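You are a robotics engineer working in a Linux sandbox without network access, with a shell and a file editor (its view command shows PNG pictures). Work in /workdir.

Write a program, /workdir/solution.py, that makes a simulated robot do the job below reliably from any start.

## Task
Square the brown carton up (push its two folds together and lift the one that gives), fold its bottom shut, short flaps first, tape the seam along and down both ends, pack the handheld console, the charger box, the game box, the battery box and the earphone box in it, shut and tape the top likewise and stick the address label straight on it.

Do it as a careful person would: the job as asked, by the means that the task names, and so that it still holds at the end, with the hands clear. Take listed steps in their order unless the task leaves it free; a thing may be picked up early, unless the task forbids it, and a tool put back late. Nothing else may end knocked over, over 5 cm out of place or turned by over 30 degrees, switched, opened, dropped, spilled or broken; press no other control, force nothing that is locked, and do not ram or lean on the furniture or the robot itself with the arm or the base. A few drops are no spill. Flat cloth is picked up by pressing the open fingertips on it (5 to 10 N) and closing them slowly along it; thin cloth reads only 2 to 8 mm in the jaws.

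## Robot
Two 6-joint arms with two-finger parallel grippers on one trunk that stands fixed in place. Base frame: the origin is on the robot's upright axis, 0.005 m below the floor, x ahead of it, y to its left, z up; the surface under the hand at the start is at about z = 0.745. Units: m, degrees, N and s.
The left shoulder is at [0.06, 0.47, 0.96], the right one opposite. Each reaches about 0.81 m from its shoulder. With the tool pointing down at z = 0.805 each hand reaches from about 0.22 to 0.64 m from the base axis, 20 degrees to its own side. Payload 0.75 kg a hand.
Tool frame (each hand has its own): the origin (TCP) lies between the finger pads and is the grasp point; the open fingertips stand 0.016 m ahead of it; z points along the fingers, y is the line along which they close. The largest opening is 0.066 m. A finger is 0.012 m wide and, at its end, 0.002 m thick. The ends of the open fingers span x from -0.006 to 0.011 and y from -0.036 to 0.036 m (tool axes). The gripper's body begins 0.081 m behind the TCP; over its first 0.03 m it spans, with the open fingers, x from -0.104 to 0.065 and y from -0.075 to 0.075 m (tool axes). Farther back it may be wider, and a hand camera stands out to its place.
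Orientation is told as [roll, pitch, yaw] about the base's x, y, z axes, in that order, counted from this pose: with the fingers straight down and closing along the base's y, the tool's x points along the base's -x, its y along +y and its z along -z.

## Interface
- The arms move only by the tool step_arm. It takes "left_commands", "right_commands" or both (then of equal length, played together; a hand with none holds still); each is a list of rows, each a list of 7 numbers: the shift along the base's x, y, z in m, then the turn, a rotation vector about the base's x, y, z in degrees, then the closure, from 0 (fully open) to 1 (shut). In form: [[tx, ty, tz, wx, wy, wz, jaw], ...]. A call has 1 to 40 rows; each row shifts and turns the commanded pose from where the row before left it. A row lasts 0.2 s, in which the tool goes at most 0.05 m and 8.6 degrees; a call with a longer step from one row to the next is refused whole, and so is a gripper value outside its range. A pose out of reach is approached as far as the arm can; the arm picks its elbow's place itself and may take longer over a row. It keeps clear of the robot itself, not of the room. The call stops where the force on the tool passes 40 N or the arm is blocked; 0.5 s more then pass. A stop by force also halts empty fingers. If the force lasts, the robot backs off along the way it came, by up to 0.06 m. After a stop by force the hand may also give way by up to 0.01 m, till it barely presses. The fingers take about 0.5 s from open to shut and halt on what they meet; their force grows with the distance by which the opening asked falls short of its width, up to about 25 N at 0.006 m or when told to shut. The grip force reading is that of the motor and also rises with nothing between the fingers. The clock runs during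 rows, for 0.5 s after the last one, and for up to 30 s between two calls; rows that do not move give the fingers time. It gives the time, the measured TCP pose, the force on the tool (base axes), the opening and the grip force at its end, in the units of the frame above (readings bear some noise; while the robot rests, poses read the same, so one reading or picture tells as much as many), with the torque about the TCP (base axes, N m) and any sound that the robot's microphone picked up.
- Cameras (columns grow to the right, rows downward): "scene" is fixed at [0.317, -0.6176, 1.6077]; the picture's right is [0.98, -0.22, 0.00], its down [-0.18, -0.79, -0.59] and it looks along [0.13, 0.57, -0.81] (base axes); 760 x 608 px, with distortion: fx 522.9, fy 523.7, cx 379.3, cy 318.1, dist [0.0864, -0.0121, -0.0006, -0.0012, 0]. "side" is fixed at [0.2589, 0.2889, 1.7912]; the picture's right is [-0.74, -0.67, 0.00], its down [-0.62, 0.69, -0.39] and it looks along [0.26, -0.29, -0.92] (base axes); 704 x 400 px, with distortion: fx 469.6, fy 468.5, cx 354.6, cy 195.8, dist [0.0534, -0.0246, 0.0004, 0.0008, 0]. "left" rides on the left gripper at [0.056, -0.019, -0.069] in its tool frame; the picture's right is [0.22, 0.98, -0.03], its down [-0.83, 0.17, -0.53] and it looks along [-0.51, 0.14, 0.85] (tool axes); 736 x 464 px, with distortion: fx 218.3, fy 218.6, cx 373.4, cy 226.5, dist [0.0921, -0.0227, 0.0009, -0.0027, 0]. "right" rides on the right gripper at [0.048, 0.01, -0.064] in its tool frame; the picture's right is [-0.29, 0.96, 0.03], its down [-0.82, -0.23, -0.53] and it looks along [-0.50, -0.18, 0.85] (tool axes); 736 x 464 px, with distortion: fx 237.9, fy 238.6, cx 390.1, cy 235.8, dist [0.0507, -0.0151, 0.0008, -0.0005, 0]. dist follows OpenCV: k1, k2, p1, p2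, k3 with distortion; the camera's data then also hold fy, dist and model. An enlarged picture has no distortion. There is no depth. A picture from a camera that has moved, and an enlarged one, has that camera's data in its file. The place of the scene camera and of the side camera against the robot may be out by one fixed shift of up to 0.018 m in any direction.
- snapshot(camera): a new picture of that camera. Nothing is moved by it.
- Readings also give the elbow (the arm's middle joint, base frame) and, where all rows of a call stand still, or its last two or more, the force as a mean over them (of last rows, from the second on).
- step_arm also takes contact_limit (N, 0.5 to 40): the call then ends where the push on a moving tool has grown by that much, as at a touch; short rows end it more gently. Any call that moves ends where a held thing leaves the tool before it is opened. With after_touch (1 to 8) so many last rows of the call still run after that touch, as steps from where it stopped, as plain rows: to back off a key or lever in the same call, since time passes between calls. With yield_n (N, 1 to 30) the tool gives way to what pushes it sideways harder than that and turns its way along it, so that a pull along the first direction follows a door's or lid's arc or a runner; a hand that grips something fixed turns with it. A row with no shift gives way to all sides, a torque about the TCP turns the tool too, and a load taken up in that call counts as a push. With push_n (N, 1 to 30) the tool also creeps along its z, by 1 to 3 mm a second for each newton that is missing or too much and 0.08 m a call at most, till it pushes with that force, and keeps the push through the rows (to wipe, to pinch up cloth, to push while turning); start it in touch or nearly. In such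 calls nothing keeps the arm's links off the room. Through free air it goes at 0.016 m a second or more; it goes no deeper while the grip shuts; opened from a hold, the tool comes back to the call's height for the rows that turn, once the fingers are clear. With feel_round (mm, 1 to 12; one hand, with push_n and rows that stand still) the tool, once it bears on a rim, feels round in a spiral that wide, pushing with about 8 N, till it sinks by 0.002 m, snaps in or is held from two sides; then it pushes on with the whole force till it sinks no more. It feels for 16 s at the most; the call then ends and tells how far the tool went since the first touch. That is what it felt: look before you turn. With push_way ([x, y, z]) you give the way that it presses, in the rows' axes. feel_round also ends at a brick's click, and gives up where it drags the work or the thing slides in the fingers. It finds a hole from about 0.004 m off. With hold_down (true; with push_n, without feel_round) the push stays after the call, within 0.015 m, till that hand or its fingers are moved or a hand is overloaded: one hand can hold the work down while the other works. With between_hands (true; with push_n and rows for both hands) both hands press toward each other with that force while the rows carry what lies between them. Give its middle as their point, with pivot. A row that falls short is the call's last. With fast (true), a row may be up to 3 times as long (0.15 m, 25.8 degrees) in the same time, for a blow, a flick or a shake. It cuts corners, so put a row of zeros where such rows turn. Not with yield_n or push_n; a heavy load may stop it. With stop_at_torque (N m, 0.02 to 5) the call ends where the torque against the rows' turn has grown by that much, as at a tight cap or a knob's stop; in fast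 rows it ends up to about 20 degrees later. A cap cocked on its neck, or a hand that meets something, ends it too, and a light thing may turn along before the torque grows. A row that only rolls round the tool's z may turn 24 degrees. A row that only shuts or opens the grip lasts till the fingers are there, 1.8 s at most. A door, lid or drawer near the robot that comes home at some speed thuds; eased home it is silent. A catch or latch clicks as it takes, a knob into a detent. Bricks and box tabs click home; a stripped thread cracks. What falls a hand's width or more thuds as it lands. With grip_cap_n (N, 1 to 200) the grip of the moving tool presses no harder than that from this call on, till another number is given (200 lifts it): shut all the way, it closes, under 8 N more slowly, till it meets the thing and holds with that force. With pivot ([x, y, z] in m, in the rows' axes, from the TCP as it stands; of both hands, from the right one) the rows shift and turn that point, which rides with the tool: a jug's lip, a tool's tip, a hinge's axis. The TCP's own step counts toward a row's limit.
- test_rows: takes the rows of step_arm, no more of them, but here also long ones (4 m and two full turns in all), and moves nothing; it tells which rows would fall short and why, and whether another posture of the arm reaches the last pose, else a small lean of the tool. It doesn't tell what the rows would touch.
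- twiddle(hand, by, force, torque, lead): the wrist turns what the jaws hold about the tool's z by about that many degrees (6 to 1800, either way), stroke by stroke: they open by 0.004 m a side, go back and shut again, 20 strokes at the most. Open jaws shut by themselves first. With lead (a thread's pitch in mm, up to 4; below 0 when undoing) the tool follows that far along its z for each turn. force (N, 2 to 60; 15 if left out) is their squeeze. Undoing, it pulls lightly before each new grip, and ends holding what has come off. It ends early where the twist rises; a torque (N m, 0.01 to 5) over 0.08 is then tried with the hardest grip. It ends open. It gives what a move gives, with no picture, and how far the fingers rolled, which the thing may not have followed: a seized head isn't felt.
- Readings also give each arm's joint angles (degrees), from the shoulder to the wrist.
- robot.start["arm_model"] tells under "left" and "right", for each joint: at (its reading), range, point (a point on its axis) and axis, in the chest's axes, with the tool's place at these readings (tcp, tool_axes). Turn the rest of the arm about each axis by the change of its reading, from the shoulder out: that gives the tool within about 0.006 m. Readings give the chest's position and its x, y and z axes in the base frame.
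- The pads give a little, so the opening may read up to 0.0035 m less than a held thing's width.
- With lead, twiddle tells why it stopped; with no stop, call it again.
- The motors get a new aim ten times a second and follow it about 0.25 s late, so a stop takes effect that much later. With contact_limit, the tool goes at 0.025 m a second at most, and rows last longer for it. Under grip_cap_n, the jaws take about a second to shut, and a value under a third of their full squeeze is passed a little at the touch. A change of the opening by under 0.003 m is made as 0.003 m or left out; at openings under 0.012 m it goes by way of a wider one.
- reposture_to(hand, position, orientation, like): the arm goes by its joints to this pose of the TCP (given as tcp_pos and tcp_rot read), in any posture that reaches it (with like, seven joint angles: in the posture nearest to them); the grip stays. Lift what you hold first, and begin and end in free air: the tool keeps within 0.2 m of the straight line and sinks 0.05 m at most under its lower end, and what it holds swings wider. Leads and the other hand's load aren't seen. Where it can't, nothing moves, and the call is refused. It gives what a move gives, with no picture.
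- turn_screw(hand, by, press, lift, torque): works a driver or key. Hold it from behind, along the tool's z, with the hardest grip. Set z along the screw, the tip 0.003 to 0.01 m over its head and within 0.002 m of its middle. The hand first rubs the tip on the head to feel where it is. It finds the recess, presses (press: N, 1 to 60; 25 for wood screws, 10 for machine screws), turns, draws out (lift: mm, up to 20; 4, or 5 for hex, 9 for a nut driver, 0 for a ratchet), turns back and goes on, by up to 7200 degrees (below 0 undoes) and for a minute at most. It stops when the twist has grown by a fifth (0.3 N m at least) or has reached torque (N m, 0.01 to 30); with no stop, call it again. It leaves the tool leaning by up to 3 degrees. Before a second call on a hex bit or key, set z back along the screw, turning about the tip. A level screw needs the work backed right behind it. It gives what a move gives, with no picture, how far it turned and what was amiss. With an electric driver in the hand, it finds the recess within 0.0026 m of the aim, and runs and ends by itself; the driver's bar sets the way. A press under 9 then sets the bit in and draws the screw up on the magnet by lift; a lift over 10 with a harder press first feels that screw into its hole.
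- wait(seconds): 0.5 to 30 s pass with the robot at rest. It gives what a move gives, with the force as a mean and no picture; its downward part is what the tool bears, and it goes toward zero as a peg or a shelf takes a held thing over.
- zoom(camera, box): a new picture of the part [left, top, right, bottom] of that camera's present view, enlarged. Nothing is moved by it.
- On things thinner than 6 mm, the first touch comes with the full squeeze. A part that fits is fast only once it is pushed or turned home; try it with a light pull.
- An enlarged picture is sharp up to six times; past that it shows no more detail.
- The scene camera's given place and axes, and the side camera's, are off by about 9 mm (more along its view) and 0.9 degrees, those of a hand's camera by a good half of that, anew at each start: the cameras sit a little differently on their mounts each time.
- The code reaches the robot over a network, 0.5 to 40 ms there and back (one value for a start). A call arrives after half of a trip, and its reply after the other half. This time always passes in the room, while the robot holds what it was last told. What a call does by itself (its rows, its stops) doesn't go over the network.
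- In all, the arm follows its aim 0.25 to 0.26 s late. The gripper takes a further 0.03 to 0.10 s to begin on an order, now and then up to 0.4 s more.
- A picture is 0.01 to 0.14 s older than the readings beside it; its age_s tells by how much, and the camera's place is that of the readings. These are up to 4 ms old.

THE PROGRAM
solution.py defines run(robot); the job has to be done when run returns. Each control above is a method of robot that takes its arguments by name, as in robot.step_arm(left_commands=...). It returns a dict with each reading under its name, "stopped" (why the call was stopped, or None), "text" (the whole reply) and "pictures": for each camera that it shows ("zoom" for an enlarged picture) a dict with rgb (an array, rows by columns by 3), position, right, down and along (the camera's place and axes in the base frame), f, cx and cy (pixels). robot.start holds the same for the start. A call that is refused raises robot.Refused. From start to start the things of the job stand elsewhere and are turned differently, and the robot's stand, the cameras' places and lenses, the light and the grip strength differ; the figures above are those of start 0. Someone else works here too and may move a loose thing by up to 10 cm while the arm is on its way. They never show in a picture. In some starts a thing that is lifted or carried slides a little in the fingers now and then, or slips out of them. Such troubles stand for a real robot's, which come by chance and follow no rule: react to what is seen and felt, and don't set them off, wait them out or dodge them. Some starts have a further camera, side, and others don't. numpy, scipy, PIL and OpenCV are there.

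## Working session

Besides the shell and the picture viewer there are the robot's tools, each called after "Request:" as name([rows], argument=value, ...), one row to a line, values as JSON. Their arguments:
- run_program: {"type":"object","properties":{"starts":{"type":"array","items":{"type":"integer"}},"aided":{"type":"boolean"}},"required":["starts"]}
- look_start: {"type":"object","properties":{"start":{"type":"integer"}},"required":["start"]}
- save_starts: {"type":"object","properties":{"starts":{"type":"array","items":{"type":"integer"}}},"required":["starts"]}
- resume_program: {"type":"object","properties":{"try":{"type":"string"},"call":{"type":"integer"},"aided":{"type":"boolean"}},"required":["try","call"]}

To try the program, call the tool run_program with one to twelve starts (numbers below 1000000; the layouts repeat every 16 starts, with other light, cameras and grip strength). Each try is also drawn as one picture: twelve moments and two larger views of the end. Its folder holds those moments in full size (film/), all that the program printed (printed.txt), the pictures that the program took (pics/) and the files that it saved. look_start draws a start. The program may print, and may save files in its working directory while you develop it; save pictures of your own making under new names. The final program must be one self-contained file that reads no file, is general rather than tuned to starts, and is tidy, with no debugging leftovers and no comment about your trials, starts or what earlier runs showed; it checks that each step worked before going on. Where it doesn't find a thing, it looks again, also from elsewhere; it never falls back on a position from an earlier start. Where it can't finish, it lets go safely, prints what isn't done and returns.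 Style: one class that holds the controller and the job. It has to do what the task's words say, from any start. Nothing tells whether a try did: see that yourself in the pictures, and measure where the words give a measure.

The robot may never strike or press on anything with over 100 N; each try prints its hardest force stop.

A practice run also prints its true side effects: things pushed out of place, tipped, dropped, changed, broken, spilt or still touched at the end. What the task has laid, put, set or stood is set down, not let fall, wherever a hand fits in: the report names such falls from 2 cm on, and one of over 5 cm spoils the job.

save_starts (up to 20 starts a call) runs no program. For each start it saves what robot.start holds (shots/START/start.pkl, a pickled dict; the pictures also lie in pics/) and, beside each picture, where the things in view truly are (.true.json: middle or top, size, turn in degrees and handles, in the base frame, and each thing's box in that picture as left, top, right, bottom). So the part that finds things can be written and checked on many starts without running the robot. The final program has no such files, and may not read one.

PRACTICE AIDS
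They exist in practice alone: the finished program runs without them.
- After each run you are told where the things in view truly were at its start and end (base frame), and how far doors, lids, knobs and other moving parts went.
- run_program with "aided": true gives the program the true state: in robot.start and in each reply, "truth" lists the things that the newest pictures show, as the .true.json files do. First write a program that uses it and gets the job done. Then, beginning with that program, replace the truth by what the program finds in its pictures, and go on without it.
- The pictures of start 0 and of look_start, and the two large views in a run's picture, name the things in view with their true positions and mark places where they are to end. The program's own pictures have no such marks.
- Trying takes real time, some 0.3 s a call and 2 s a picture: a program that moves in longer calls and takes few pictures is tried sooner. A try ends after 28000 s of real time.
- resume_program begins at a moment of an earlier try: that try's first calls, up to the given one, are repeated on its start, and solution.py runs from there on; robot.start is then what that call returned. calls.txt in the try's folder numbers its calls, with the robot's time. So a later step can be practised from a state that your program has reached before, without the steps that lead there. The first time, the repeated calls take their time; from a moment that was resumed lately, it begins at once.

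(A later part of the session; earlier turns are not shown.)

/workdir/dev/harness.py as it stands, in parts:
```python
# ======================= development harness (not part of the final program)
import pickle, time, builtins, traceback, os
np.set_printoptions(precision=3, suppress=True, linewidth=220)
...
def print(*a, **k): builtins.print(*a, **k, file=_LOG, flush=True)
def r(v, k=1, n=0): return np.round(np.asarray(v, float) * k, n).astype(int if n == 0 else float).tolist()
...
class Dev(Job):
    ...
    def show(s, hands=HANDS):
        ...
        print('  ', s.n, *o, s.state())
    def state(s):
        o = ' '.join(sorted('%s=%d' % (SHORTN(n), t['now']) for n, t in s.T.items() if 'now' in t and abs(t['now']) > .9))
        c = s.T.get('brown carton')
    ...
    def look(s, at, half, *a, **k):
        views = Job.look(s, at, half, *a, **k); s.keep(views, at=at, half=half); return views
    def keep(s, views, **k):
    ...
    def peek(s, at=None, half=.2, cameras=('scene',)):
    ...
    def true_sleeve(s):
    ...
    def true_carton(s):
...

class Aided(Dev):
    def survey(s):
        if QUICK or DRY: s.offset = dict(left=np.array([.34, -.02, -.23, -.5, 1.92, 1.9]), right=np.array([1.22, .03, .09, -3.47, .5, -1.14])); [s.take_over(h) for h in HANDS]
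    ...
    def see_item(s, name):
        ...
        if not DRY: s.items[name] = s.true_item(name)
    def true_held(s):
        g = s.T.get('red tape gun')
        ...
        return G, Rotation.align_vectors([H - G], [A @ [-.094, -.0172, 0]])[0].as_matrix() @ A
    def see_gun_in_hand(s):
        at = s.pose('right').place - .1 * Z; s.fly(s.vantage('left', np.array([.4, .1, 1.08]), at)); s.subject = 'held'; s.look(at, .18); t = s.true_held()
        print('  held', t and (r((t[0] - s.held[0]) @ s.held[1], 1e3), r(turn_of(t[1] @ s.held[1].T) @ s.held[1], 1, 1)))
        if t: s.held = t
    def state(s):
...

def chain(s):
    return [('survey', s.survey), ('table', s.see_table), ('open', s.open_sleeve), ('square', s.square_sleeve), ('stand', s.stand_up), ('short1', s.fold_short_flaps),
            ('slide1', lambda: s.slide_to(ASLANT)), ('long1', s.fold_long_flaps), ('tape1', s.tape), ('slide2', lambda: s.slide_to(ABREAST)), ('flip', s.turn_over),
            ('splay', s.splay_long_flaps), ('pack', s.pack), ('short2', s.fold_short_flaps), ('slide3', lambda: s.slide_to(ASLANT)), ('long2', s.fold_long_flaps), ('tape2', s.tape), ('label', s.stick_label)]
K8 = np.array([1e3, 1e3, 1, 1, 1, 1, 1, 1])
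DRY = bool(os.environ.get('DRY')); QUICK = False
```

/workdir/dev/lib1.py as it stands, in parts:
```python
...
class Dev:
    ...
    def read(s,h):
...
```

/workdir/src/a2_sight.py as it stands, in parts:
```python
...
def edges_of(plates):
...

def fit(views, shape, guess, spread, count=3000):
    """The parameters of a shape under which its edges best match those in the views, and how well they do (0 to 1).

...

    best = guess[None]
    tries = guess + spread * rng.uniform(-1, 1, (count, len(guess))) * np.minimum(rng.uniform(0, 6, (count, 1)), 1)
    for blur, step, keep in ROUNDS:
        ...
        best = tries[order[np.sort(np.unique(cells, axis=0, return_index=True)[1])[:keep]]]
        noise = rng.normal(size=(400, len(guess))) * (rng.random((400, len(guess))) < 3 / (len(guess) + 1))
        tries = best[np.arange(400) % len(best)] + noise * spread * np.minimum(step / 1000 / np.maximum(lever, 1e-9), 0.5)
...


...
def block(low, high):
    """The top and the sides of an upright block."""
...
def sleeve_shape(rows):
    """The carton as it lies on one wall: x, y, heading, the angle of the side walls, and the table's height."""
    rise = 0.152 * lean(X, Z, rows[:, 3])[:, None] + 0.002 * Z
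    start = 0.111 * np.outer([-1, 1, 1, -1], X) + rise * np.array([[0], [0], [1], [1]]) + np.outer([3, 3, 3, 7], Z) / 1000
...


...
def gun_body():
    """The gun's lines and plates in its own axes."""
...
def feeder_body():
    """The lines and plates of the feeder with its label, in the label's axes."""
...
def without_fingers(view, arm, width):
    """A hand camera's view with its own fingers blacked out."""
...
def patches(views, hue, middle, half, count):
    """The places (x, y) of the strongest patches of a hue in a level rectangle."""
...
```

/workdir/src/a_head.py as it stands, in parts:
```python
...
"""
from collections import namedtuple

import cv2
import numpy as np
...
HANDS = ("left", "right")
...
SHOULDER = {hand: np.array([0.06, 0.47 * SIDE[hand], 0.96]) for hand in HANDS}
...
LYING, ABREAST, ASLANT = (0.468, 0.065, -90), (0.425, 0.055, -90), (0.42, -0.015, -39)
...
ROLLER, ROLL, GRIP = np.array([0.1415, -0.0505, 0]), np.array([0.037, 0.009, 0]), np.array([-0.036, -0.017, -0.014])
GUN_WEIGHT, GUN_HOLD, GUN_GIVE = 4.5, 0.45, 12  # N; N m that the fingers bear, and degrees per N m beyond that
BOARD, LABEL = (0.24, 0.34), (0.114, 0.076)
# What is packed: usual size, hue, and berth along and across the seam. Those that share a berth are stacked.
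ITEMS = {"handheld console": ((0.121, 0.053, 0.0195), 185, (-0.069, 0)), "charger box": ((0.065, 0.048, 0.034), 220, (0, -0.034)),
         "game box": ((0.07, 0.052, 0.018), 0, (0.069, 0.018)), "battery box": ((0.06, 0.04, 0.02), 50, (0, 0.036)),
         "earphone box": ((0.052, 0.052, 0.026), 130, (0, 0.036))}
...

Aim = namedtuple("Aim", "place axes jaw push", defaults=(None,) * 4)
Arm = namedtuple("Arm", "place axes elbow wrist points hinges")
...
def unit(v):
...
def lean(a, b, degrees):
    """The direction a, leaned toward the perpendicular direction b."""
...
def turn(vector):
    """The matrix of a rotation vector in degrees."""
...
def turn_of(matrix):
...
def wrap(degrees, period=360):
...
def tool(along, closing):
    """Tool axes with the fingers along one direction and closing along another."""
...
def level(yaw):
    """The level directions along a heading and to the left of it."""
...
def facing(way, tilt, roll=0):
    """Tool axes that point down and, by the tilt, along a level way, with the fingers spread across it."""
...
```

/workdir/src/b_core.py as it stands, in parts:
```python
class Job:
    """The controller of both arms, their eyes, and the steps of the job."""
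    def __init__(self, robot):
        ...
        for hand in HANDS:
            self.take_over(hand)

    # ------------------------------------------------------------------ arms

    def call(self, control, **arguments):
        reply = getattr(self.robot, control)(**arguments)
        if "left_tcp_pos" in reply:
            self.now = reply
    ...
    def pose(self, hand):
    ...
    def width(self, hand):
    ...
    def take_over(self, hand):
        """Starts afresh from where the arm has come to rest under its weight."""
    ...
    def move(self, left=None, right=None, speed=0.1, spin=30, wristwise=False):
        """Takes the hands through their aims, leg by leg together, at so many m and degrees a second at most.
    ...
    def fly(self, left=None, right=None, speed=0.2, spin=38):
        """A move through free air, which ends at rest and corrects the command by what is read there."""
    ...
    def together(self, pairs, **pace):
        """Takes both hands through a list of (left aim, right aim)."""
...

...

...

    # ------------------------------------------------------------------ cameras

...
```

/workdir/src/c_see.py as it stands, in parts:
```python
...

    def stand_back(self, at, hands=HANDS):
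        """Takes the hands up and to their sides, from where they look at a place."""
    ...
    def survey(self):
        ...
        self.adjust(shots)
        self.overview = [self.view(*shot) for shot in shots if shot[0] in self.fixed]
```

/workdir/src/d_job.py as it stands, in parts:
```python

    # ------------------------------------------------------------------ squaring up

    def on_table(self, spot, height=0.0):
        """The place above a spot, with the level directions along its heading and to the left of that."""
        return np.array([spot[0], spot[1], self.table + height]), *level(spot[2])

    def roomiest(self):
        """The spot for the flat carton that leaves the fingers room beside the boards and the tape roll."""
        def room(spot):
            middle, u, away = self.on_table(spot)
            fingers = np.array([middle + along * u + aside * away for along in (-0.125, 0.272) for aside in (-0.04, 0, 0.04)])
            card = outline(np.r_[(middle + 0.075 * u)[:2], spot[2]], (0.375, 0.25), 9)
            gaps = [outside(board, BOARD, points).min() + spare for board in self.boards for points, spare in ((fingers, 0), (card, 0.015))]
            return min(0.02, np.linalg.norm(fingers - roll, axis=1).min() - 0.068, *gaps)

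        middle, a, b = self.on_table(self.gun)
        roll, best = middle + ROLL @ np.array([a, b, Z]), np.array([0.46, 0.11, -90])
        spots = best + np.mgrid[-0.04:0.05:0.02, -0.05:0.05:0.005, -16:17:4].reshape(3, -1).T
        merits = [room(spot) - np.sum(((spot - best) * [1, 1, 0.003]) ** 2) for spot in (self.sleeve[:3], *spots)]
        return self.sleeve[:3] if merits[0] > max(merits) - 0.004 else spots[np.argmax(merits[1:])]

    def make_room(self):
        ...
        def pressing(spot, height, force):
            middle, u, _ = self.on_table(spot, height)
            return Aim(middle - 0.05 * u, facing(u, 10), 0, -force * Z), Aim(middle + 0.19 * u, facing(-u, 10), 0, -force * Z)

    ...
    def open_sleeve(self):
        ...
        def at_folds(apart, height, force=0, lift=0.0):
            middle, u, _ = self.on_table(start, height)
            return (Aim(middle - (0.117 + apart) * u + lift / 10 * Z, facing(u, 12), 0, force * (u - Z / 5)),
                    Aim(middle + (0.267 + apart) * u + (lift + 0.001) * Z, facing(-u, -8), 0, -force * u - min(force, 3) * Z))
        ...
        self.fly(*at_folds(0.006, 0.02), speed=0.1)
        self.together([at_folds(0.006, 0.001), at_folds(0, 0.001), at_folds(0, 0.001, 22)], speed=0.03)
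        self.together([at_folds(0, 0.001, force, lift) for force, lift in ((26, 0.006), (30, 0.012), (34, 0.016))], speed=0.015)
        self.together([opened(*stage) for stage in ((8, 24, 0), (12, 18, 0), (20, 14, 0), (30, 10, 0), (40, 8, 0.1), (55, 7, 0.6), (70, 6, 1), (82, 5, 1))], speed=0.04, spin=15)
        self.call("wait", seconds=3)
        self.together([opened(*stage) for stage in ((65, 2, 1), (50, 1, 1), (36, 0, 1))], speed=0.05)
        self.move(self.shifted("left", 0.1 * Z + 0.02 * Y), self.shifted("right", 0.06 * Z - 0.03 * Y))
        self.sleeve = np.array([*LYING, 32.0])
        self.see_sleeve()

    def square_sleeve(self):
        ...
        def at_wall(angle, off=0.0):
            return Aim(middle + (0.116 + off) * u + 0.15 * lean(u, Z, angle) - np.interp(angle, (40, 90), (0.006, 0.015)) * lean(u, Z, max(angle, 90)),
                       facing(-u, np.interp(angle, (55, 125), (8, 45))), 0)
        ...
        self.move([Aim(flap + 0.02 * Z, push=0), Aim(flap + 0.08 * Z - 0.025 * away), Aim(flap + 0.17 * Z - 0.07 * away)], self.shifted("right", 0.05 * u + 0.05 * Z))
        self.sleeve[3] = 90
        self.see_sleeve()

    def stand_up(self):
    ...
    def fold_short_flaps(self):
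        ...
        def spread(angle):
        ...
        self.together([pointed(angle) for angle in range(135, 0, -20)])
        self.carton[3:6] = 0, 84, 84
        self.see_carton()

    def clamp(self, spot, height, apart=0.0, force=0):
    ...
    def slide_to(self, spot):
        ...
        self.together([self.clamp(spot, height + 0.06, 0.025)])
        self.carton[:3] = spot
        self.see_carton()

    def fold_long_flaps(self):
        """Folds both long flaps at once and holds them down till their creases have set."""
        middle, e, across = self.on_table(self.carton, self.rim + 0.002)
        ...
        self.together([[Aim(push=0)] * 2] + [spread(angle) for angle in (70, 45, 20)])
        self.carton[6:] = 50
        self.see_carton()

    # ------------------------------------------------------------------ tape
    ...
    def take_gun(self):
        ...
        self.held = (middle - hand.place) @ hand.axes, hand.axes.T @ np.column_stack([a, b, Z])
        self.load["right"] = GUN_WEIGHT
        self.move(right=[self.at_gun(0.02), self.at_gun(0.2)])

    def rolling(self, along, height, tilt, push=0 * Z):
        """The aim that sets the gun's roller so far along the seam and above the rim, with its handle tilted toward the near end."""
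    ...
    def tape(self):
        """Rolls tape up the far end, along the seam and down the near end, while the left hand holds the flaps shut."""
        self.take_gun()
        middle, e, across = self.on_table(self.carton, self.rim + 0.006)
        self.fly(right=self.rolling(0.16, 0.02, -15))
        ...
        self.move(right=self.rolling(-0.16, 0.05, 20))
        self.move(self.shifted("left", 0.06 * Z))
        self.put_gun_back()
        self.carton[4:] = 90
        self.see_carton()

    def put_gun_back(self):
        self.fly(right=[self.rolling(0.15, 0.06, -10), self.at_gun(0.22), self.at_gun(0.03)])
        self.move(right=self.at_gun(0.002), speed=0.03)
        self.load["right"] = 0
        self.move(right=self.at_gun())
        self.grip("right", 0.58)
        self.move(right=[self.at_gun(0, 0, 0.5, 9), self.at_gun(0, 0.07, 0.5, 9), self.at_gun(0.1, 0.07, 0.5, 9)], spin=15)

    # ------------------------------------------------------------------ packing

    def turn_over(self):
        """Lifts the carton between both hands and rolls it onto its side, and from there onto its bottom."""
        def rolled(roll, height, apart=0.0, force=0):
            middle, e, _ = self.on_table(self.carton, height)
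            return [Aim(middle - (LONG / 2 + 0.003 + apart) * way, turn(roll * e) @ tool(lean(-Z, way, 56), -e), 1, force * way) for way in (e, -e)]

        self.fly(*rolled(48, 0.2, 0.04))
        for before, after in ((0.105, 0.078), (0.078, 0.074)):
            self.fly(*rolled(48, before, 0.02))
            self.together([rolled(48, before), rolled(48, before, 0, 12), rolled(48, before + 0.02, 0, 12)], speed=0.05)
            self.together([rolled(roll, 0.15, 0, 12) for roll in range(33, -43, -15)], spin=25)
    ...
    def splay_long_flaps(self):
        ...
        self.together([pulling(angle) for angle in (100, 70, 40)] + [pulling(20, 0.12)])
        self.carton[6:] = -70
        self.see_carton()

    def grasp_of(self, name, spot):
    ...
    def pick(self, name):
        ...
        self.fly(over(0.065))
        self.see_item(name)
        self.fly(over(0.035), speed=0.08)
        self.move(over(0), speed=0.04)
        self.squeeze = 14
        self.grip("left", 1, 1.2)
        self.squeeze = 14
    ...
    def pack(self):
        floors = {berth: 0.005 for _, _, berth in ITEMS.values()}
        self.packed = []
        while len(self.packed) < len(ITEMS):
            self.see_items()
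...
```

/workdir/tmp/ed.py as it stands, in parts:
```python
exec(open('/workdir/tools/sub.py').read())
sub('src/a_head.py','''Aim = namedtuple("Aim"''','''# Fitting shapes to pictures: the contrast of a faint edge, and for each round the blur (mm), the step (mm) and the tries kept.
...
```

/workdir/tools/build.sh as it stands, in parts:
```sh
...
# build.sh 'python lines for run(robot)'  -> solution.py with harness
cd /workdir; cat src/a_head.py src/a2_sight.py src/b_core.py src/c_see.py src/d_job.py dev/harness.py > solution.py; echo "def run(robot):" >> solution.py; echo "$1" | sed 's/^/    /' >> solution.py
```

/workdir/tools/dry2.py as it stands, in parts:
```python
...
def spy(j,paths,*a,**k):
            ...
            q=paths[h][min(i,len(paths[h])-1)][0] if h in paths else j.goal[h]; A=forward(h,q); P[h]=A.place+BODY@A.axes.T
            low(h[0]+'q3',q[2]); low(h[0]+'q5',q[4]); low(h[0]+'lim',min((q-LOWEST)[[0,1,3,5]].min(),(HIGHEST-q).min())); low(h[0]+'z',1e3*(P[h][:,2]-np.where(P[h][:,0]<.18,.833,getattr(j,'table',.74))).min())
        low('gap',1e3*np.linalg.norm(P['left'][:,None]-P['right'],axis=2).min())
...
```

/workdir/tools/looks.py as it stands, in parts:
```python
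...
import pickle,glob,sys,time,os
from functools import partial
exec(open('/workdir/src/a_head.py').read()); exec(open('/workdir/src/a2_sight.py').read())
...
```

```bash
cd /workdir && python3 - <<'E'
exec(open('tools/sub.py').read())
sub('src/a_head.py','from collections import namedtuple\n','from collections import namedtuple\nfrom functools import partial\n',
 '"handheld console": ((0.121, 0.053, 0.0195), 185,','"handheld console": ((0.121, 0.053, 0.0195), 180,','0.018), 0, (','0.018), 3, (','0.02), 50, (','0.02), 47, (',
 'Aim = namedtuple','''# Where the hands look from: at the carton, at the items, and at the gun and the label.
BOTH_EYES, LEFT_EYE, RIGHT_EYE = {"left": (0.3, 0.28, 1.13), "right": (0.3, -0.22, 1.13)}, {"left": (0.36, 0.42, 1.13)}, {"right": (0.29, -0.31, 1.1)}

Aim = namedtuple''')
sub('src/a2_sight.py','def fit(views, shape, guess, spread, count=3000):','def fit(views, shape, guess, spread):',
 '''    best = guess[None]
''','''    best, count = guess[None], int(np.clip(np.prod(lever[:3] / 0.007), 1000, 16000))
''','noise = rng.normal(size=(400, len(guess)))','noise = rng.standard_t(1.5, (400, len(guess)))')
s=open('src/c_see.py').read(); i=s.index('    def stand_back'); j=s.index('    def survey')
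s=s[:i]+s[j:].replace('        self.overview = [self.view(*shot) for shot in shots if shot[0] in self.fixed]\n','')+'''
    def look(self, at, half, hands):
        """Views of a place from some hands and from the fixed cameras."""
        return ([without_fingers(self.view(*self.shoot(hand)), self.pose(hand), self.width(hand)) for hand in hands]
                + [self.view(*self.shoot(camera, at, half)) for camera in self.fixed])

    def looks(self, at, half, eyes, glance=False):
        """Ever new sets of views of a place, each with how much more widely to search. A glance, from where the hands are, may come first."""
        if glance:
            yield self.look(at, half, eyes), 0
        for step, wider in ((0 * Z, 0), (0.08 * X, 0.04), (0.08 * Z, 0.12)):
            self.fly(**{hand: self.vantage(hand, eye + step, at) for hand, eye in eyes.items()})
            yield self.look(at, half + wider, eyes), wider

    def find(self, what, shape, guess, spread, sure, eyes, glance=False):
        """The parameters of a shape that fits fresh views with a sure score."""
        lines = shape(np.array([guess], float))[0].reshape(-1, 3)
        at = (lines.min(0) + lines.max(0)) / 2
        for views, wider in self.looks(at, max(0.16, np.linalg.norm(lines - at, axis=1).max()), eyes, glance):
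            found, score = fit(views, shape, guess, np.r_[spread[:3] + wider * np.array([1, 1, 200]), spread[3:]])
            if score > sure:
                return found
        raise RuntimeError(f"{what} is not to be seen")

    def see_sleeve(self, glance=False):
        self.sleeve = self.find("the carton", sleeve_shape, [*self.sleeve, self.table], (0.12, 0.16, 35, 60, 0.003), 0.12, BOTH_EYES, glance)[:4]

    def see_carton(self, short=10, long=10):
        """Finds the standing carton, whose short and long flaps may be so many degrees from where they are expected."""
        shape = partial(carton_shape, table=self.table, rim=self.rim)
        self.carton = self.find("the carton", shape, self.carton, (0.11, 0.11, 25, 12, short, short, long, long), 0.14, BOTH_EYES)

    def see_gun(self, glance=False):
        shape = partial(rigid_shape, gun_body())
        self.gun = self.find("the tape gun", shape, self.gun, (0.14, 0.14, 35, 0.012), 0.22, RIGHT_EYE, glance)

    def see_label(self, glance=False):
        shape = partial(rigid_shape, feeder_body())
        self.label = self.find("the label", shape, self.label, (0.14, 0.14, 35, 0.015), 0.3, RIGHT_EYE, glance)

    def fit_item(self, views, name, spot, spread):
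        """An item's spot, size and foot height near a spot, and the fit's score."""
        size = np.array(ITEMS[name][0])
        found, score = fit(views, partial(item_shape, size=size, table=self.table), [*spot, 1, 0.005], [*spread, 0.1, 0.006])
        return np.r_[found[:3], found[3] * size, found[4]], score

    def see_items(self):
        """Finds the items that are still to be packed."""
        self.items, at = {}, np.array([0.52, 0.42, self.table + 0.025])
        for views, wider in self.looks(at, 0.25, LEFT_EYE):
            for name, (size, hue, _) in ITEMS.items():
                if name not in self.packed:
                    spots, reach = patches(views, hue, at, (0.33, 0.3 + 4 * wider), 3), 0.025 + size[0] / 8
                    item, score = max((self.fit_item(views, name, (*spot, 0), (reach, reach, 90)) for spot in spots), key=lambda found: found[1])
                    if score > 0.25:
                        self.items[name] = item
            if len(self.items) + len(self.packed) == len(ITEMS):
                return
        if not self.items:
            raise RuntimeError("no item is to be seen")

    def find_things(self):
        """Finds the label, the gun and the table's height, the items, the two boards and the flat carton."""
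        self.see_label()
        self.gun[3] = self.label[3] - 0.046
        self.see_gun()
        self.table = (self.label[3] + self.gun[3]) / 2 - 0.06
        self.see_items()
        top = block((*np.divide(BOARD, -2), 0), (*np.divide(BOARD, 2), 0.008))[:1]
        shape = partial(rigid_shape, (edges_of(top[None])[0], top))
        self.boards = [self.find("a board", shape, [*np.mean([thing[:2] for thing in things], 0), 0, self.table], (0.09, 0.09, 90, 0.002), 0.2, eye, True)
                       for things, eye in (((self.gun, self.label), RIGHT_EYE), (self.items.values(), LEFT_EYE))]
        self.see_sleeve()
'''
open('src/c_see.py','w').write(s)
sub('src/a2_sight.py','rise = 0.152 * lean(X, Z, rows[:, 3])','rise = 0.152 * lean(X, Z, np.maximum(rows[:, 3], 2))')
sub('src/b_core.py','''            self.take_over(hand)

    # ------------------------------------------------------------------ arms''','''            self.take_over(hand)
        self.table, self.boards, self.items, self.packed = None, [], {}, []
        self.carton = self.rim = self.held = None
        # The middles of the parts of the table that are searched first.
        self.sleeve, self.gun, self.label = np.array([[0.45, 0.12, -92, 2], [0.45, -0.27, 0, 0.78], [0.38, -0.39, 0, 0.825]])

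    # ------------------------------------------------------------------ arms''',
'''    # ------------------------------------------------------------------ cameras''','''    def withdraw(self):
        """Lifts each hand clear of the work, as far as it can get."""
        for hand in HANDS:
            for _ in range(4):
                place = self.pose(hand).place
                with suppress(RuntimeError):
                    if place[2] < 1:
                        self.fly(**{hand: Aim(place + 0.065 * Z + 0.015 * unit(SHOULDER[hand] + 0.3 * X - place), push=0)}, speed=0.1)

    # ------------------------------------------------------------------ cameras''')
sub('src/a_head.py','from functools','from contextlib import suppress\nfrom functools')
sub('src/d_job.py','''
    # ------------------------------------------------------------------ squaring up
''','''
    # ------------------------------------------------------------------ squaring up

    def achieve(self, step, see, done, failure, tries=4):
        """Repeats a step till it is seen to have worked."""
        while not done():
            if not tries:
                raise RuntimeError(failure)
            tries -= 1
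            try:
                step()
            except RuntimeError:
                self.withdraw()
            see()

    def pressing(self, hand, place, force=0):
        """The aim of nearly shut fingertips on a level surface; they lean out as far as the reach needs."""
        reach = (place - SHOULDER[hand]) * [1, 1, 0]
        return Aim(place, facing(unit(reach), np.interp(np.linalg.norm(reach), (0.47, 0.68), (0, 38))), 0.75, -force * Z)
''',
'''Aim(middle - 0.05 * u, facing(u, 10), 0, -force * Z), Aim(middle + 0.19 * u, facing(-u, 10), 0, -force * Z)''',
'''self.pressing("left", middle - 0.05 * u, force), self.pressing("right", middle + 0.2 * u, force)''',
'force * (u - Z / 5)','force * u - min(force, 10) * Z',
'''        self.together([at_folds(0.006, 0.001), at_folds(0, 0.001), at_folds(0, 0.001, 22)], speed=0.03)
''','''        self.together([at_folds(0.006, 0.001), [Aim(push=-5 * Z)] * 2], speed=0.03)
        heights = [self.pose(hand).place[2] - 0.001 for hand in HANDS]
        if max(heights) > self.table + 0.005:
            raise RuntimeError("the fingers are not down beside the folds")
        self.table = np.mean(heights)
        self.together([at_folds(0, 0.001, 2), at_folds(0, 0.001, 22)], speed=0.03)
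''',
'''        self.together([opened(*stage) for stage in ((8, 24, 0), (12, 18, 0), (20, 14, 0), (30, 10, 0), (40, 8, 0.1), (55, 7, 0.6), (70, 6, 1), (82, 5, 1))], speed=0.04, spin=15)
''','''        self.together([opened(*stage) for stage in ((8, 24, 0), (12, 18, 0), (20, 14, 0))], speed=0.04, spin=15)
        if np.linalg.norm(self.pose("left").place - self.pose("right").place) < 0.36:
            raise RuntimeError("a fold has slipped from the fingers")
        self.together([opened(*stage) for stage in ((30, 10, 0), (40, 8, 0.1), (55, 7, 0.6), (70, 6, 1), (82, 5, 1))], speed=0.04, spin=15)
''',
'''        self.sleeve = np.array([*LYING, 32.0])
        self.see_sleeve()
''','''        self.sleeve = np.array([*LYING, 32.0])
''',
'''        self.sleeve[3] = 90
        self.see_sleeve()
''','''        self.sleeve[3] = 88
''',
'np.interp(angle, (40, 90), (0.006, 0.015))','np.interp(angle, (32, 44), (0.009, 0.018))',
'''        self.carton[3:6] = 0, 84, 84
        self.see_carton()
''','''        self.carton[3:6] = 0, 84, 84
''',
'''        self.carton[:3] = spot
        self.see_carton()
''','''        self.carton[:3] = spot

    def bring_to(self, spot):
        self.achieve(partial(self.slide_to, spot), self.see_carton, lambda: np.all(np.abs(self.carton[:3] - spot) < (0.014, 0.014, 4)), "the carton does not slide into place")
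''',
'''        self.carton[6:] = 50
        self.see_carton()
''','''        self.carton[6:] = 45
''',
'''        self.carton[4:] = 90
        self.see_carton()''','''        self.carton[4:] = 90
        self.see_carton(0, 0)''',
'''        self.carton[6:] = -70
        self.see_carton()
''','''        self.carton[6:] = -65
''',
'''        self.packed = []
''','',
'''        self.see_item(name)
''','''        self.items[name], score = self.fit_item(self.look(over(0).place, 0.1, ["left"]), name, self.items[name][:3], (0.015, 0.015, 15))
        if score < 0.2:
            raise RuntimeError(f"the {name} is no longer where it was")
''','''        self.squeeze = 14
        self.load''','''        self.load''',
'''        self.move(self.shifted("left", 0.06 * Z))
        self.see_carton()
''','''        self.move(self.shifted("left", 0.06 * Z))
        self.see_carton(0, 0)

    # ------------------------------------------------------------------ the whole job

    def steps(self):
        def shutting(end):
            yield f"fold the {end}'s short flaps", lambda: self.achieve(self.fold_short_flaps, partial(self.see_carton, short=90), lambda: min(self.carton[4:6]) > 70, "a short flap stays up")
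            yield f"turn the {end}'s seam toward the gun", partial(self.bring_to, ASLANT)
            yield f"fold the {end}'s long flaps", lambda: self.achieve(self.fold_long_flaps, partial(self.see_carton, long=110), lambda: min(self.carton[6:]) > 25, "a long flap stays up")
            yield f"tape the {end}", self.tape

        yield "survey", self.survey
        yield "find the things", self.find_things
        yield "open the carton", lambda: self.achieve(self.open_sleeve, self.see_sleeve, lambda: self.sleeve[3] > 20, "the carton stays flat")
        yield "square it up", lambda: self.achieve(self.square_sleeve, self.see_sleeve, lambda: self.sleeve[3] > 78, "the walls spring back")
        yield "stand it up", self.stand_up
        yield from shutting("bottom")
        yield "bring it back", partial(self.bring_to, ABREAST)
        yield "turn it over", self.turn_over
        yield "spread the top flaps", lambda: self.achieve(self.splay_long_flaps, partial(self.see_carton, long=70), lambda: max(self.carton[6:]) < -45, "a long flap stays up")
        yield "pack the items", self.pack
        yield from shutting("top")
        yield "stick the label on", self.stick_label
''')
method('src/d_job.py','''
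    def at_gun(self, tilt, height=0.0, back=0.0, jaw=None, leaning=0):
        """The aim at which the right hand, tilted toward the roller, has the handle of the lying gun; it may lean away from the label feeder."""
        middle, a, b = self.on_table(self.gun, 0.037 + height)
        axes = turn(-leaning * a) @ tool(lean(-Z, a, tilt), -b)
        return Aim(middle + GRIP @ np.array([a, b, Z]) - leaning / 4000 * b - back * lean(-Z, a, tilt), axes, jaw)

    def take_gun(self, tilt):
        self.see_gun()
        self.fly(right=[self.at_gun(tilt, 0.1, 0.07, 0.45, 9), self.at_gun(tilt, 0.02, 0.07, 0.45, 9)])
        self.see_gun(glance=True)
        self.fly(right=self.at_gun(tilt, 0, 0.07, 0.45, 9), speed=0.1)
        self.move(right=[self.at_gun(tilt, 0, 0, 0.45, 9), self.at_gun(tilt, 0, 0, 0.58, 8), self.at_gun(tilt)], speed=0.06, spin=12)
        self.grip("right", 1)
        hand, (middle, a, b) = self.pose("right"), self.on_table(self.gun, 0.037)
        self.held = (middle - hand.place) @ hand.axes, hand.axes.T @ np.column_stack([a, b, Z])
        self.load["right"] = GUN_WEIGHT
        self.move(right=self.at_gun(tilt, 0.02))

    def put_gun_back(self, tilt):
        self.fly(right=self.at_gun(tilt, 0.03))
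        self.move(right=self.at_gun(tilt, 0.002), speed=0.03)
        self.load["right"] = 0
        self.move(right=self.at_gun(tilt))
        self.grip("right", 0.58)
        self.move(right=[self.at_gun(tilt, 0, 0, 0.5, 9), self.at_gun(tilt, 0, 0.07, 0.5, 9), self.at_gun(tilt, 0.1, 0.07, 0.5, 9)], spin=15)
''')
sub('src/d_job.py','''    def rolling(''','''    def shift_gun(self, by):
        """Lays the gun so much farther along its own length."""
        self.take_gun(5)
        self.gun[:3] += by * level(self.gun[2])[0]
        self.put_gun_back(5)

    def see_gun_in_hand(self):
        hand = self.pose("right")
        place, axes = hand.place + hand.axes @ self.held[0], hand.axes @ self.held[1]
        self.fly(self.vantage("left", np.array([0.4, 0.1, 1.08]), place))
        found, score = fit(self.look(place, 0.18, HANDS), partial(held_shape, place=place, axes=axes), np.zeros(6), (0.025, 0.003, 0.012, 2, 20, 2))
        if score < 0.15:
            raise RuntimeError("the tape gun has slipped")
        self.held = (place + axes @ found[:3] - hand.place) @ hand.axes, self.held[1] @ turn(found[3:])

    def rolling(''',
'''        self.take_gun()
''','''        tilt, cramped = np.interp(self.rim, (0.1, 0.18), (34, 28)), 0.425 - self.gun[0]
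        if cramped > 0.008:
            self.shift_gun(cramped)
        self.take_gun(tilt)
        self.move(right=self.at_gun(tilt, 0.2))
''','''        self.put_gun_back()
''','''        self.fly(right=[self.rolling(0.15, 0.06, -10), self.at_gun(tilt, 0.22)])
        self.put_gun_back(tilt)
''')
# harness
h=open('dev/harness.py').read(); i=h.index('class Aided'); j=h.index('    def true_held'); k=h.index('    def see_gun_in_hand'); l=h.index('    def state(s):\n        o = Dev.state')
h=h[:i]+'''_fit = fit; SCORES = []
def fit(views, shape, guess, spread):
    if DRY: return np.array(guess, float), 1
    o = _fit(views, shape, guess, spread); SCORES.append(round(float(o[1]), 2)); return o
def scores():
    o = SCORES[:]; SCORES.clear(); return o

class Aided(Dev):
    """truth is used for the log only (and for dry runs)"""
    def survey(s):
        if not DRY: Job.survey(s)
    def spot(s, n, dy=0):
        t = s.T.get(n) or DRY and s.ever.get(n); return np.array([*t['centre'][:2], t['yaw'] + dy, t['centre'][2]]) if t else None
    def tell(s, what, got, true, k):
        print('  %s %s' % (what, r(got, k)), '' if true is None else 'err %s' % r(got - true, k), scores(), '#%d' % s.looks)
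    def find(s, what, *a, **k):
        s.subject = what; return Job.find(s, what, *a, **k)
    def find_things(s):
        if DRY:
            s.label = s.spot('address label', 90); a, b = level(s.label[2]); s.gun = s.label + np.r_[.059 * a + .118 * b, 0]
            if s.true_sleeve() is not None: s.sleeve = s.true_sleeve()
        Job.find_things(s); t = s.ever.get('address label'); print('  boards', r(s.boards, K4), 'table', r(s.table, 1e3, 1), t and r(t['centre'][2] - .083, 1e3, 1))
    def roomiest(s):
        o = Job.roomiest(s); print('  room', r(o, K4[:3])); return o
    def withdraw(s):
        print('  MISHAP', s.n, sys.exc_info()[1]); s.show(); s.peek(at=(s.pose('left').place + s.pose('right').place) / 2, half=.3, cameras=s.fixed); Job.withdraw(s)
    def see_label_in_hand(s, spot):
        s.subject = 'hanging'; s.look(s.on_table(spot, .16)[0], .12, HANDS)
    def see_sleeve(s, *a, **k):
        Job.see_sleeve(s, *a, **k); s.tell('sleeve t%.1f' % (1e3 * s.table), s.sleeve, s.true_sleeve(), K8[:4])
    def see_carton(s, *a, **k):
        Job.see_carton(s, *a, **k); s.tell('carton', s.carton, None if DRY else s.true_carton(), K8)
    def see_gun(s, *a, **k):
        Job.see_gun(s, *a, **k); s.tell('gun', s.gun, s.spot('red tape gun'), K4)
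    def see_label(s, *a, **k):
        Job.see_label(s, *a, **k); s.tell('label', s.label, s.spot('address label', 90), K4)
    def item_error(s, n, it):
        t = s.spot(n); return None if t is None else r([*(it - t[[0, 1, 2, 3, 3, 3, 3]])[:2], wrap(it[2] - t[2], 90 if 'ear' in n else 180), s.table + it[6] + it[5] / 2 - t[3]], K4)
    def see_items(s):
        s.subject = 'items'
        if DRY:
            next(s.looks(np.array([.52, .42, .76]), .2, LEFT_EYE)); T = lambda t: np.array([*t['centre'][:2], t['yaw'], *t['size'], .008])
            s.items = {n: s.items.get(n, T(s.ever[n])) for n in ITEMS if n not in s.packed}; return
        Job.see_items(s); print('  items', *['%s%s' % (n[:3], s.item_error(n, it)) for n, it in s.items.items()], scores(), '#%d' % s.looks)
    def fit_item(s, views, name, spot, spread):
        o = Job.fit_item(s, views, name, spot, spread)
        if spread[2] < 90: print('  item', name, r(o[0], [1e3, 1e3, 1, 1e3, 1e3, 1e3, 1e3]), s.item_error(name, o[0]), scores())
        return o
    def drag(s, name, spot):
        print('  drag', name, s.items[name][:3], spot); Job.drag(s, name, spot)
'''+h[j:k]+'''    def see_gun_in_hand(s):
        s.subject = 'held'; old = s.held; Job.see_gun_in_hand(s); D = lambda t, u: t and (r((t[0] - u[0]) @ u[1], 1e3), r(turn_of(t[1] @ u[1].T) @ u[1], 1, 1))
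        print('  held', D(s.held, old), 'true-seen', D(s.true_held(), s.held), scores())
'''+h[l:]
h=h.replace('import pickle,','import sys, pickle,').replace('K8 = ','K4 = np.array([1e3, 1e3, 1, 1e3]); K8 = ')
i=h.index('def chain'); j=h.index('K4 = np')
h=h[:i]+'''def chain(s):
    return list(zip('survey table open square stand short1 slide1 long1 tape1 slide2 flip splay pack short2 slide3 long2 tape2 label'.split(), [f for _, f in s.steps()]))
'''+h[j:]
open('dev/harness.py','w').write(h)
E
tools/build.sh "s=Aided(robot); drive(s,chain(s),None,None,('open',))"; for n in 9 3 10; do echo "== $n"; python3 tools/dry2.py $n; done
```

```text
== 9
  File "/workdir/solution.py", line 1306, in find_things
  File "/workdir/solution.py", line 738, in find_things
  File "/workdir/solution.py", line 1320, in see_label
  File "/workdir/solution.py", line 713, in see_label
  File "/workdir/solution.py", line 1301, in find
  File "/workdir/solution.py", line 693, in find
TypeError: 'int' object is not callable

   0 l [327, 338, 1061] err [0, 0, 0] F [0, -1, -3] w 66 q3 99 r [352, -30, 941] err [0, 0, 0] F [0, 0, -3] w 66 q3 52 backW=178 leftW=2 rightW=2 C[445, 83, 742] -89/0
t 0
== 3
  File "/workdir/solution.py", line 1306, in find_things
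  File "/workdir/solution.py", line 738, in find_things
  File "/workdir/solution.py", line 1320, in see_label
  File "/workdir/solution.py", line 713, in see_label
  File "/workdir/solution.py", line 1301, in find
  File "/workdir/solution.py", line 693, in find
TypeError: 'int' object is not callable

   0 l [425, 351, 974] err [0, 0, 0] F [0, 0, -4] w 66 q3 95 r [348, -64, 1019] err [0, 0, 0] F [-2, -2, -4] w 66 q3 50 backW=178 leftW=2 C[487, 44, 751] -101/0
t 0
== 10
  File "/workdir/solution.py", line 1306, in find_things
  File "/workdir/solution.py", line 738, in find_things
  File "/workdir/solution.py", line 1320, in see_label
  File "/workdir/solution.py", line 713, in see_label
  File "/workdir/solution.py", line 1301, in find
  File "/workdir/solution.py", line 693, in find
TypeError: 'int' object is not callable

   0 l [332, 472, 1011] err [0, 0, 0] F [1, 0, -3] w 66 q3 113 r [286, 41, 937] err [0, 0, 0] F [0, -3, -4] w 66 q3 33 backW=178 leftW=2
t 0
```

```bash
cd /workdir && sed -i 's/s\.looks\b\([^(]\)/s.nl\1/g' dev/harness.py && grep -c "s.nl" dev/harness.py; tools/build.sh "s=Aided(robot); drive(s,chain(s),None,None,('open',))"; for n in 9 3 10; do echo "== $n"; python3 tools/dry2.py $n 2>&1 | cut -c1-250; done
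```

```text
5
== 9
  File "/workdir/solution.py", line 1306, in find_things
  File "/workdir/solution.py", line 738, in find_things
  File "/workdir/solution.py", line 1320, in see_label
  File "/workdir/solution.py", line 713, in see_label
  File "/workdir/solution.py", line 1301, in find
  File "/workdir/solution.py", line 693, in find
  File "/workdir/solution.py", line 686, in looks
  File "/workdir/solution.py", line 556, in fly
  File "/workdir/solution.py", line 551, in move
  File "/workdir/solution.py", line 1236, in play
  File "/workdir/tools/dry2.py", line 29, in spy
TypeError: unsupported operand type(s) for -: 'float' and 'NoneType'

   0 l [327, 338, 1061] err [0, 0, 0] F [0, -1, -3] w 66 q3 99 r [352, -30, 941] err [0, 0, 0] F [0, 0, -3] w 66 q3 52 backW=178 leftW=2 rightW=2 C[445, 83, 742] -89/0
table 
t 0
== 3
  File "/workdir/solution.py", line 1306, in find_things
  File "/workdir/solution.py", line 738, in find_things
  File "/workdir/solution.py", line 1320, in see_label
  File "/workdir/solution.py", line 713, in see_label
  File "/workdir/solution.py", line 1301, in find
  File "/workdir/solution.py", line 693, in find
  File "/workdir/solution.py", line 686, in looks
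  File "/workdir/solution.py", line 556, in fly
  File "/workdir/solution.py", line 551, in move
  File "/workdir/solution.py", line 1236, in play
  File "/workdir/tools/dry2.py", line 29, in spy
TypeError: unsupported operand type(s) for -: 'float' and 'NoneType'

   0 l [425, 351, 974] err [0, 0, 0] F [0, 0, -4] w 66 q3 95 r [348, -64, 1019] err [0, 0, 0] F [-2, -2, -4] w 66 q3 50 backW=178 leftW=2 C[487, 44, 751] -101/0
table 
t 0
== 10
  File "/workdir/solution.py", line 1306, in find_things
  File "/workdir/solution.py", line 738, in find_things
  File "/workdir/solution.py", line 1320, in see_label
  File "/workdir/solution.py", line 713, in see_label
  File "/workdir/solution.py", line 1301, in find
  File "/workdir/solution.py", line 693, in find
  File "/workdir/solution.py", line 686, in looks
  File "/workdir/solution.py", line 556, in fly
  File "/workdir/solution.py", line 551, in move
  File "/workdir/solution.py", line 1236, in play
  File "/workdir/tools/dry2.py", line 29, in spy
TypeError: unsupported operand type(s) for -: 'float' and 'NoneType'

   0 l [332, 472, 1011] err [0, 0, 0] F [1, 0, -3] w 66 q3 113 r [286, 41, 937] err [0, 0, 0] F [0, -3, -4] w 66 q3 33 backW=178 leftW=2
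table 
t 0
```

```bash
cd /workdir && sed -i "s/getattr(j,'table',.74)/j.table or .74/; s/P\[h\]\[:,0\]<.18,.833/P[h][:,0]<.205,.833/" tools/dry2.py; for n in 9 3 10; do echo "== $n"; python3 tools/dry2.py $n 2>&1 | cut -c1-250 | grep -v '^[a-z0-9]* $'; done
```

```text
== 9
  File "/workdir/solution.py", line 1306, in find_things
  File "/workdir/solution.py", line 747, in find_things
  File "/workdir/solution.py", line 1314, in see_sleeve
  File "/workdir/solution.py", line 700, in see_sleeve
  File "/workdir/solution.py", line 1301, in find
  File "/workdir/solution.py", line 693, in find
  File "/workdir/solution.py", line 687, in looks
  File "/workdir/solution.py", line 1253, in look
  File "/workdir/solution.py", line 678, in look
  File "/workdir/solution.py", line 393, in without_fingers
cv2.error: OpenCV(4.12.0) /io/opencv/modules/imgproc/src/drawing.cpp:2404: error: (-215:Assertion failed) points.checkVector(2, CV_32S) >= 0 in function 'fillConvexPoly'


   21 l [321, 228, 1046] err [0, 0, 0] F [6, -6, 3] w 66 q3 89 r [336, -172, 1047] err [0, 0, 0] F [7, 8, 5] w 66 q3 79 backW=178 leftW=2 rightW=2 C[445, 83, 742] -89/0
t 8
== 3
  File "/workdir/solution.py", line 1306, in find_things
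  File "/workdir/solution.py", line 747, in find_things
  File "/workdir/solution.py", line 1314, in see_sleeve
  File "/workdir/solution.py", line 700, in see_sleeve
  File "/workdir/solution.py", line 1301, in find
  File "/workdir/solution.py", line 693, in find
  File "/workdir/solution.py", line 687, in looks
  File "/workdir/solution.py", line 1253, in look
  File "/workdir/solution.py", line 678, in look
  File "/workdir/solution.py", line 393, in without_fingers
cv2.error: OpenCV(4.12.0) /io/opencv/modules/imgproc/src/drawing.cpp:2404: error: (-215:Assertion failed) points.checkVector(2, CV_32S) >= 0 in function 'fillConvexPoly'


   20 l [336, 230, 1057] err [0, 0, 0] F [6, -5, 2] w 66 q3 93 r [334, -193, 1044] err [0, 0, 0] F [5, 6, 3] w 66 q3 80 backW=178 leftW=2 C[487, 44, 751] -101/0
t 10
== 10
table rq3=46@1
open lz=46@37
square lz=-7@46 gap=48@48
stand lq3=44@60 lq5=14@60 lz=-17@57
short1 gap=43@73
long1 gap=29@90
tape1 lq3=48@136 rq5=15@141 gap=41@126
flip lz=29@164 rz=29@164
splay gap=43@171
pack lq3=44@267 llim=7@251
short2 gap=43@280
slide3 lq5=13@289
long2 rq5=19@296 gap=29@297
tape2 rq5=17@332 rz=30@339 gap=39@333
label lq3=51@391 rq5=20@375 rz=-13@375 gap=40@370
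t 653
```

```bash
cd /workdir && python3 - <<'E'
exec(open('tools/sub.py').read())
sub('dev/harness.py','        views = Job.look(s, at, half, *a, **k);','        if DRY: return []\n        views = Job.look(s, at, half, *a, **k);')
E
tools/build.sh "s=Aided(robot); drive(s,chain(s),None,None,('open',))"; for n in 3; do echo "== $n"; python3 tools/dry2.py $n 2>&1 | cut -c1-250 | grep -v '^[a-z0-9]* $'; done
```

```text
== 3
open lz=46@14 rq3=29@14 rlim=3@11
square lz=5@19 gap=48@21
stand lq3=41@29 lq5=15@29 lz=-5@26
short1 gap=43@38
long1 gap=29@47
tape1 lq3=45@90 rz=46@96 gap=41@80
flip lz=29@110 rz=29@110
splay gap=43@113
pack lq3=43@178 llim=8@168
short2 gap=43@187
slide3 lq5=15@192
long2 rq5=21@195 gap=29@196
tape2 rq5=19@217 rz=6@233 gap=39@218
label lq3=49@265 rq5=21@249 rlim=7@248 rz=6@238 gap=37@245
t 693
```

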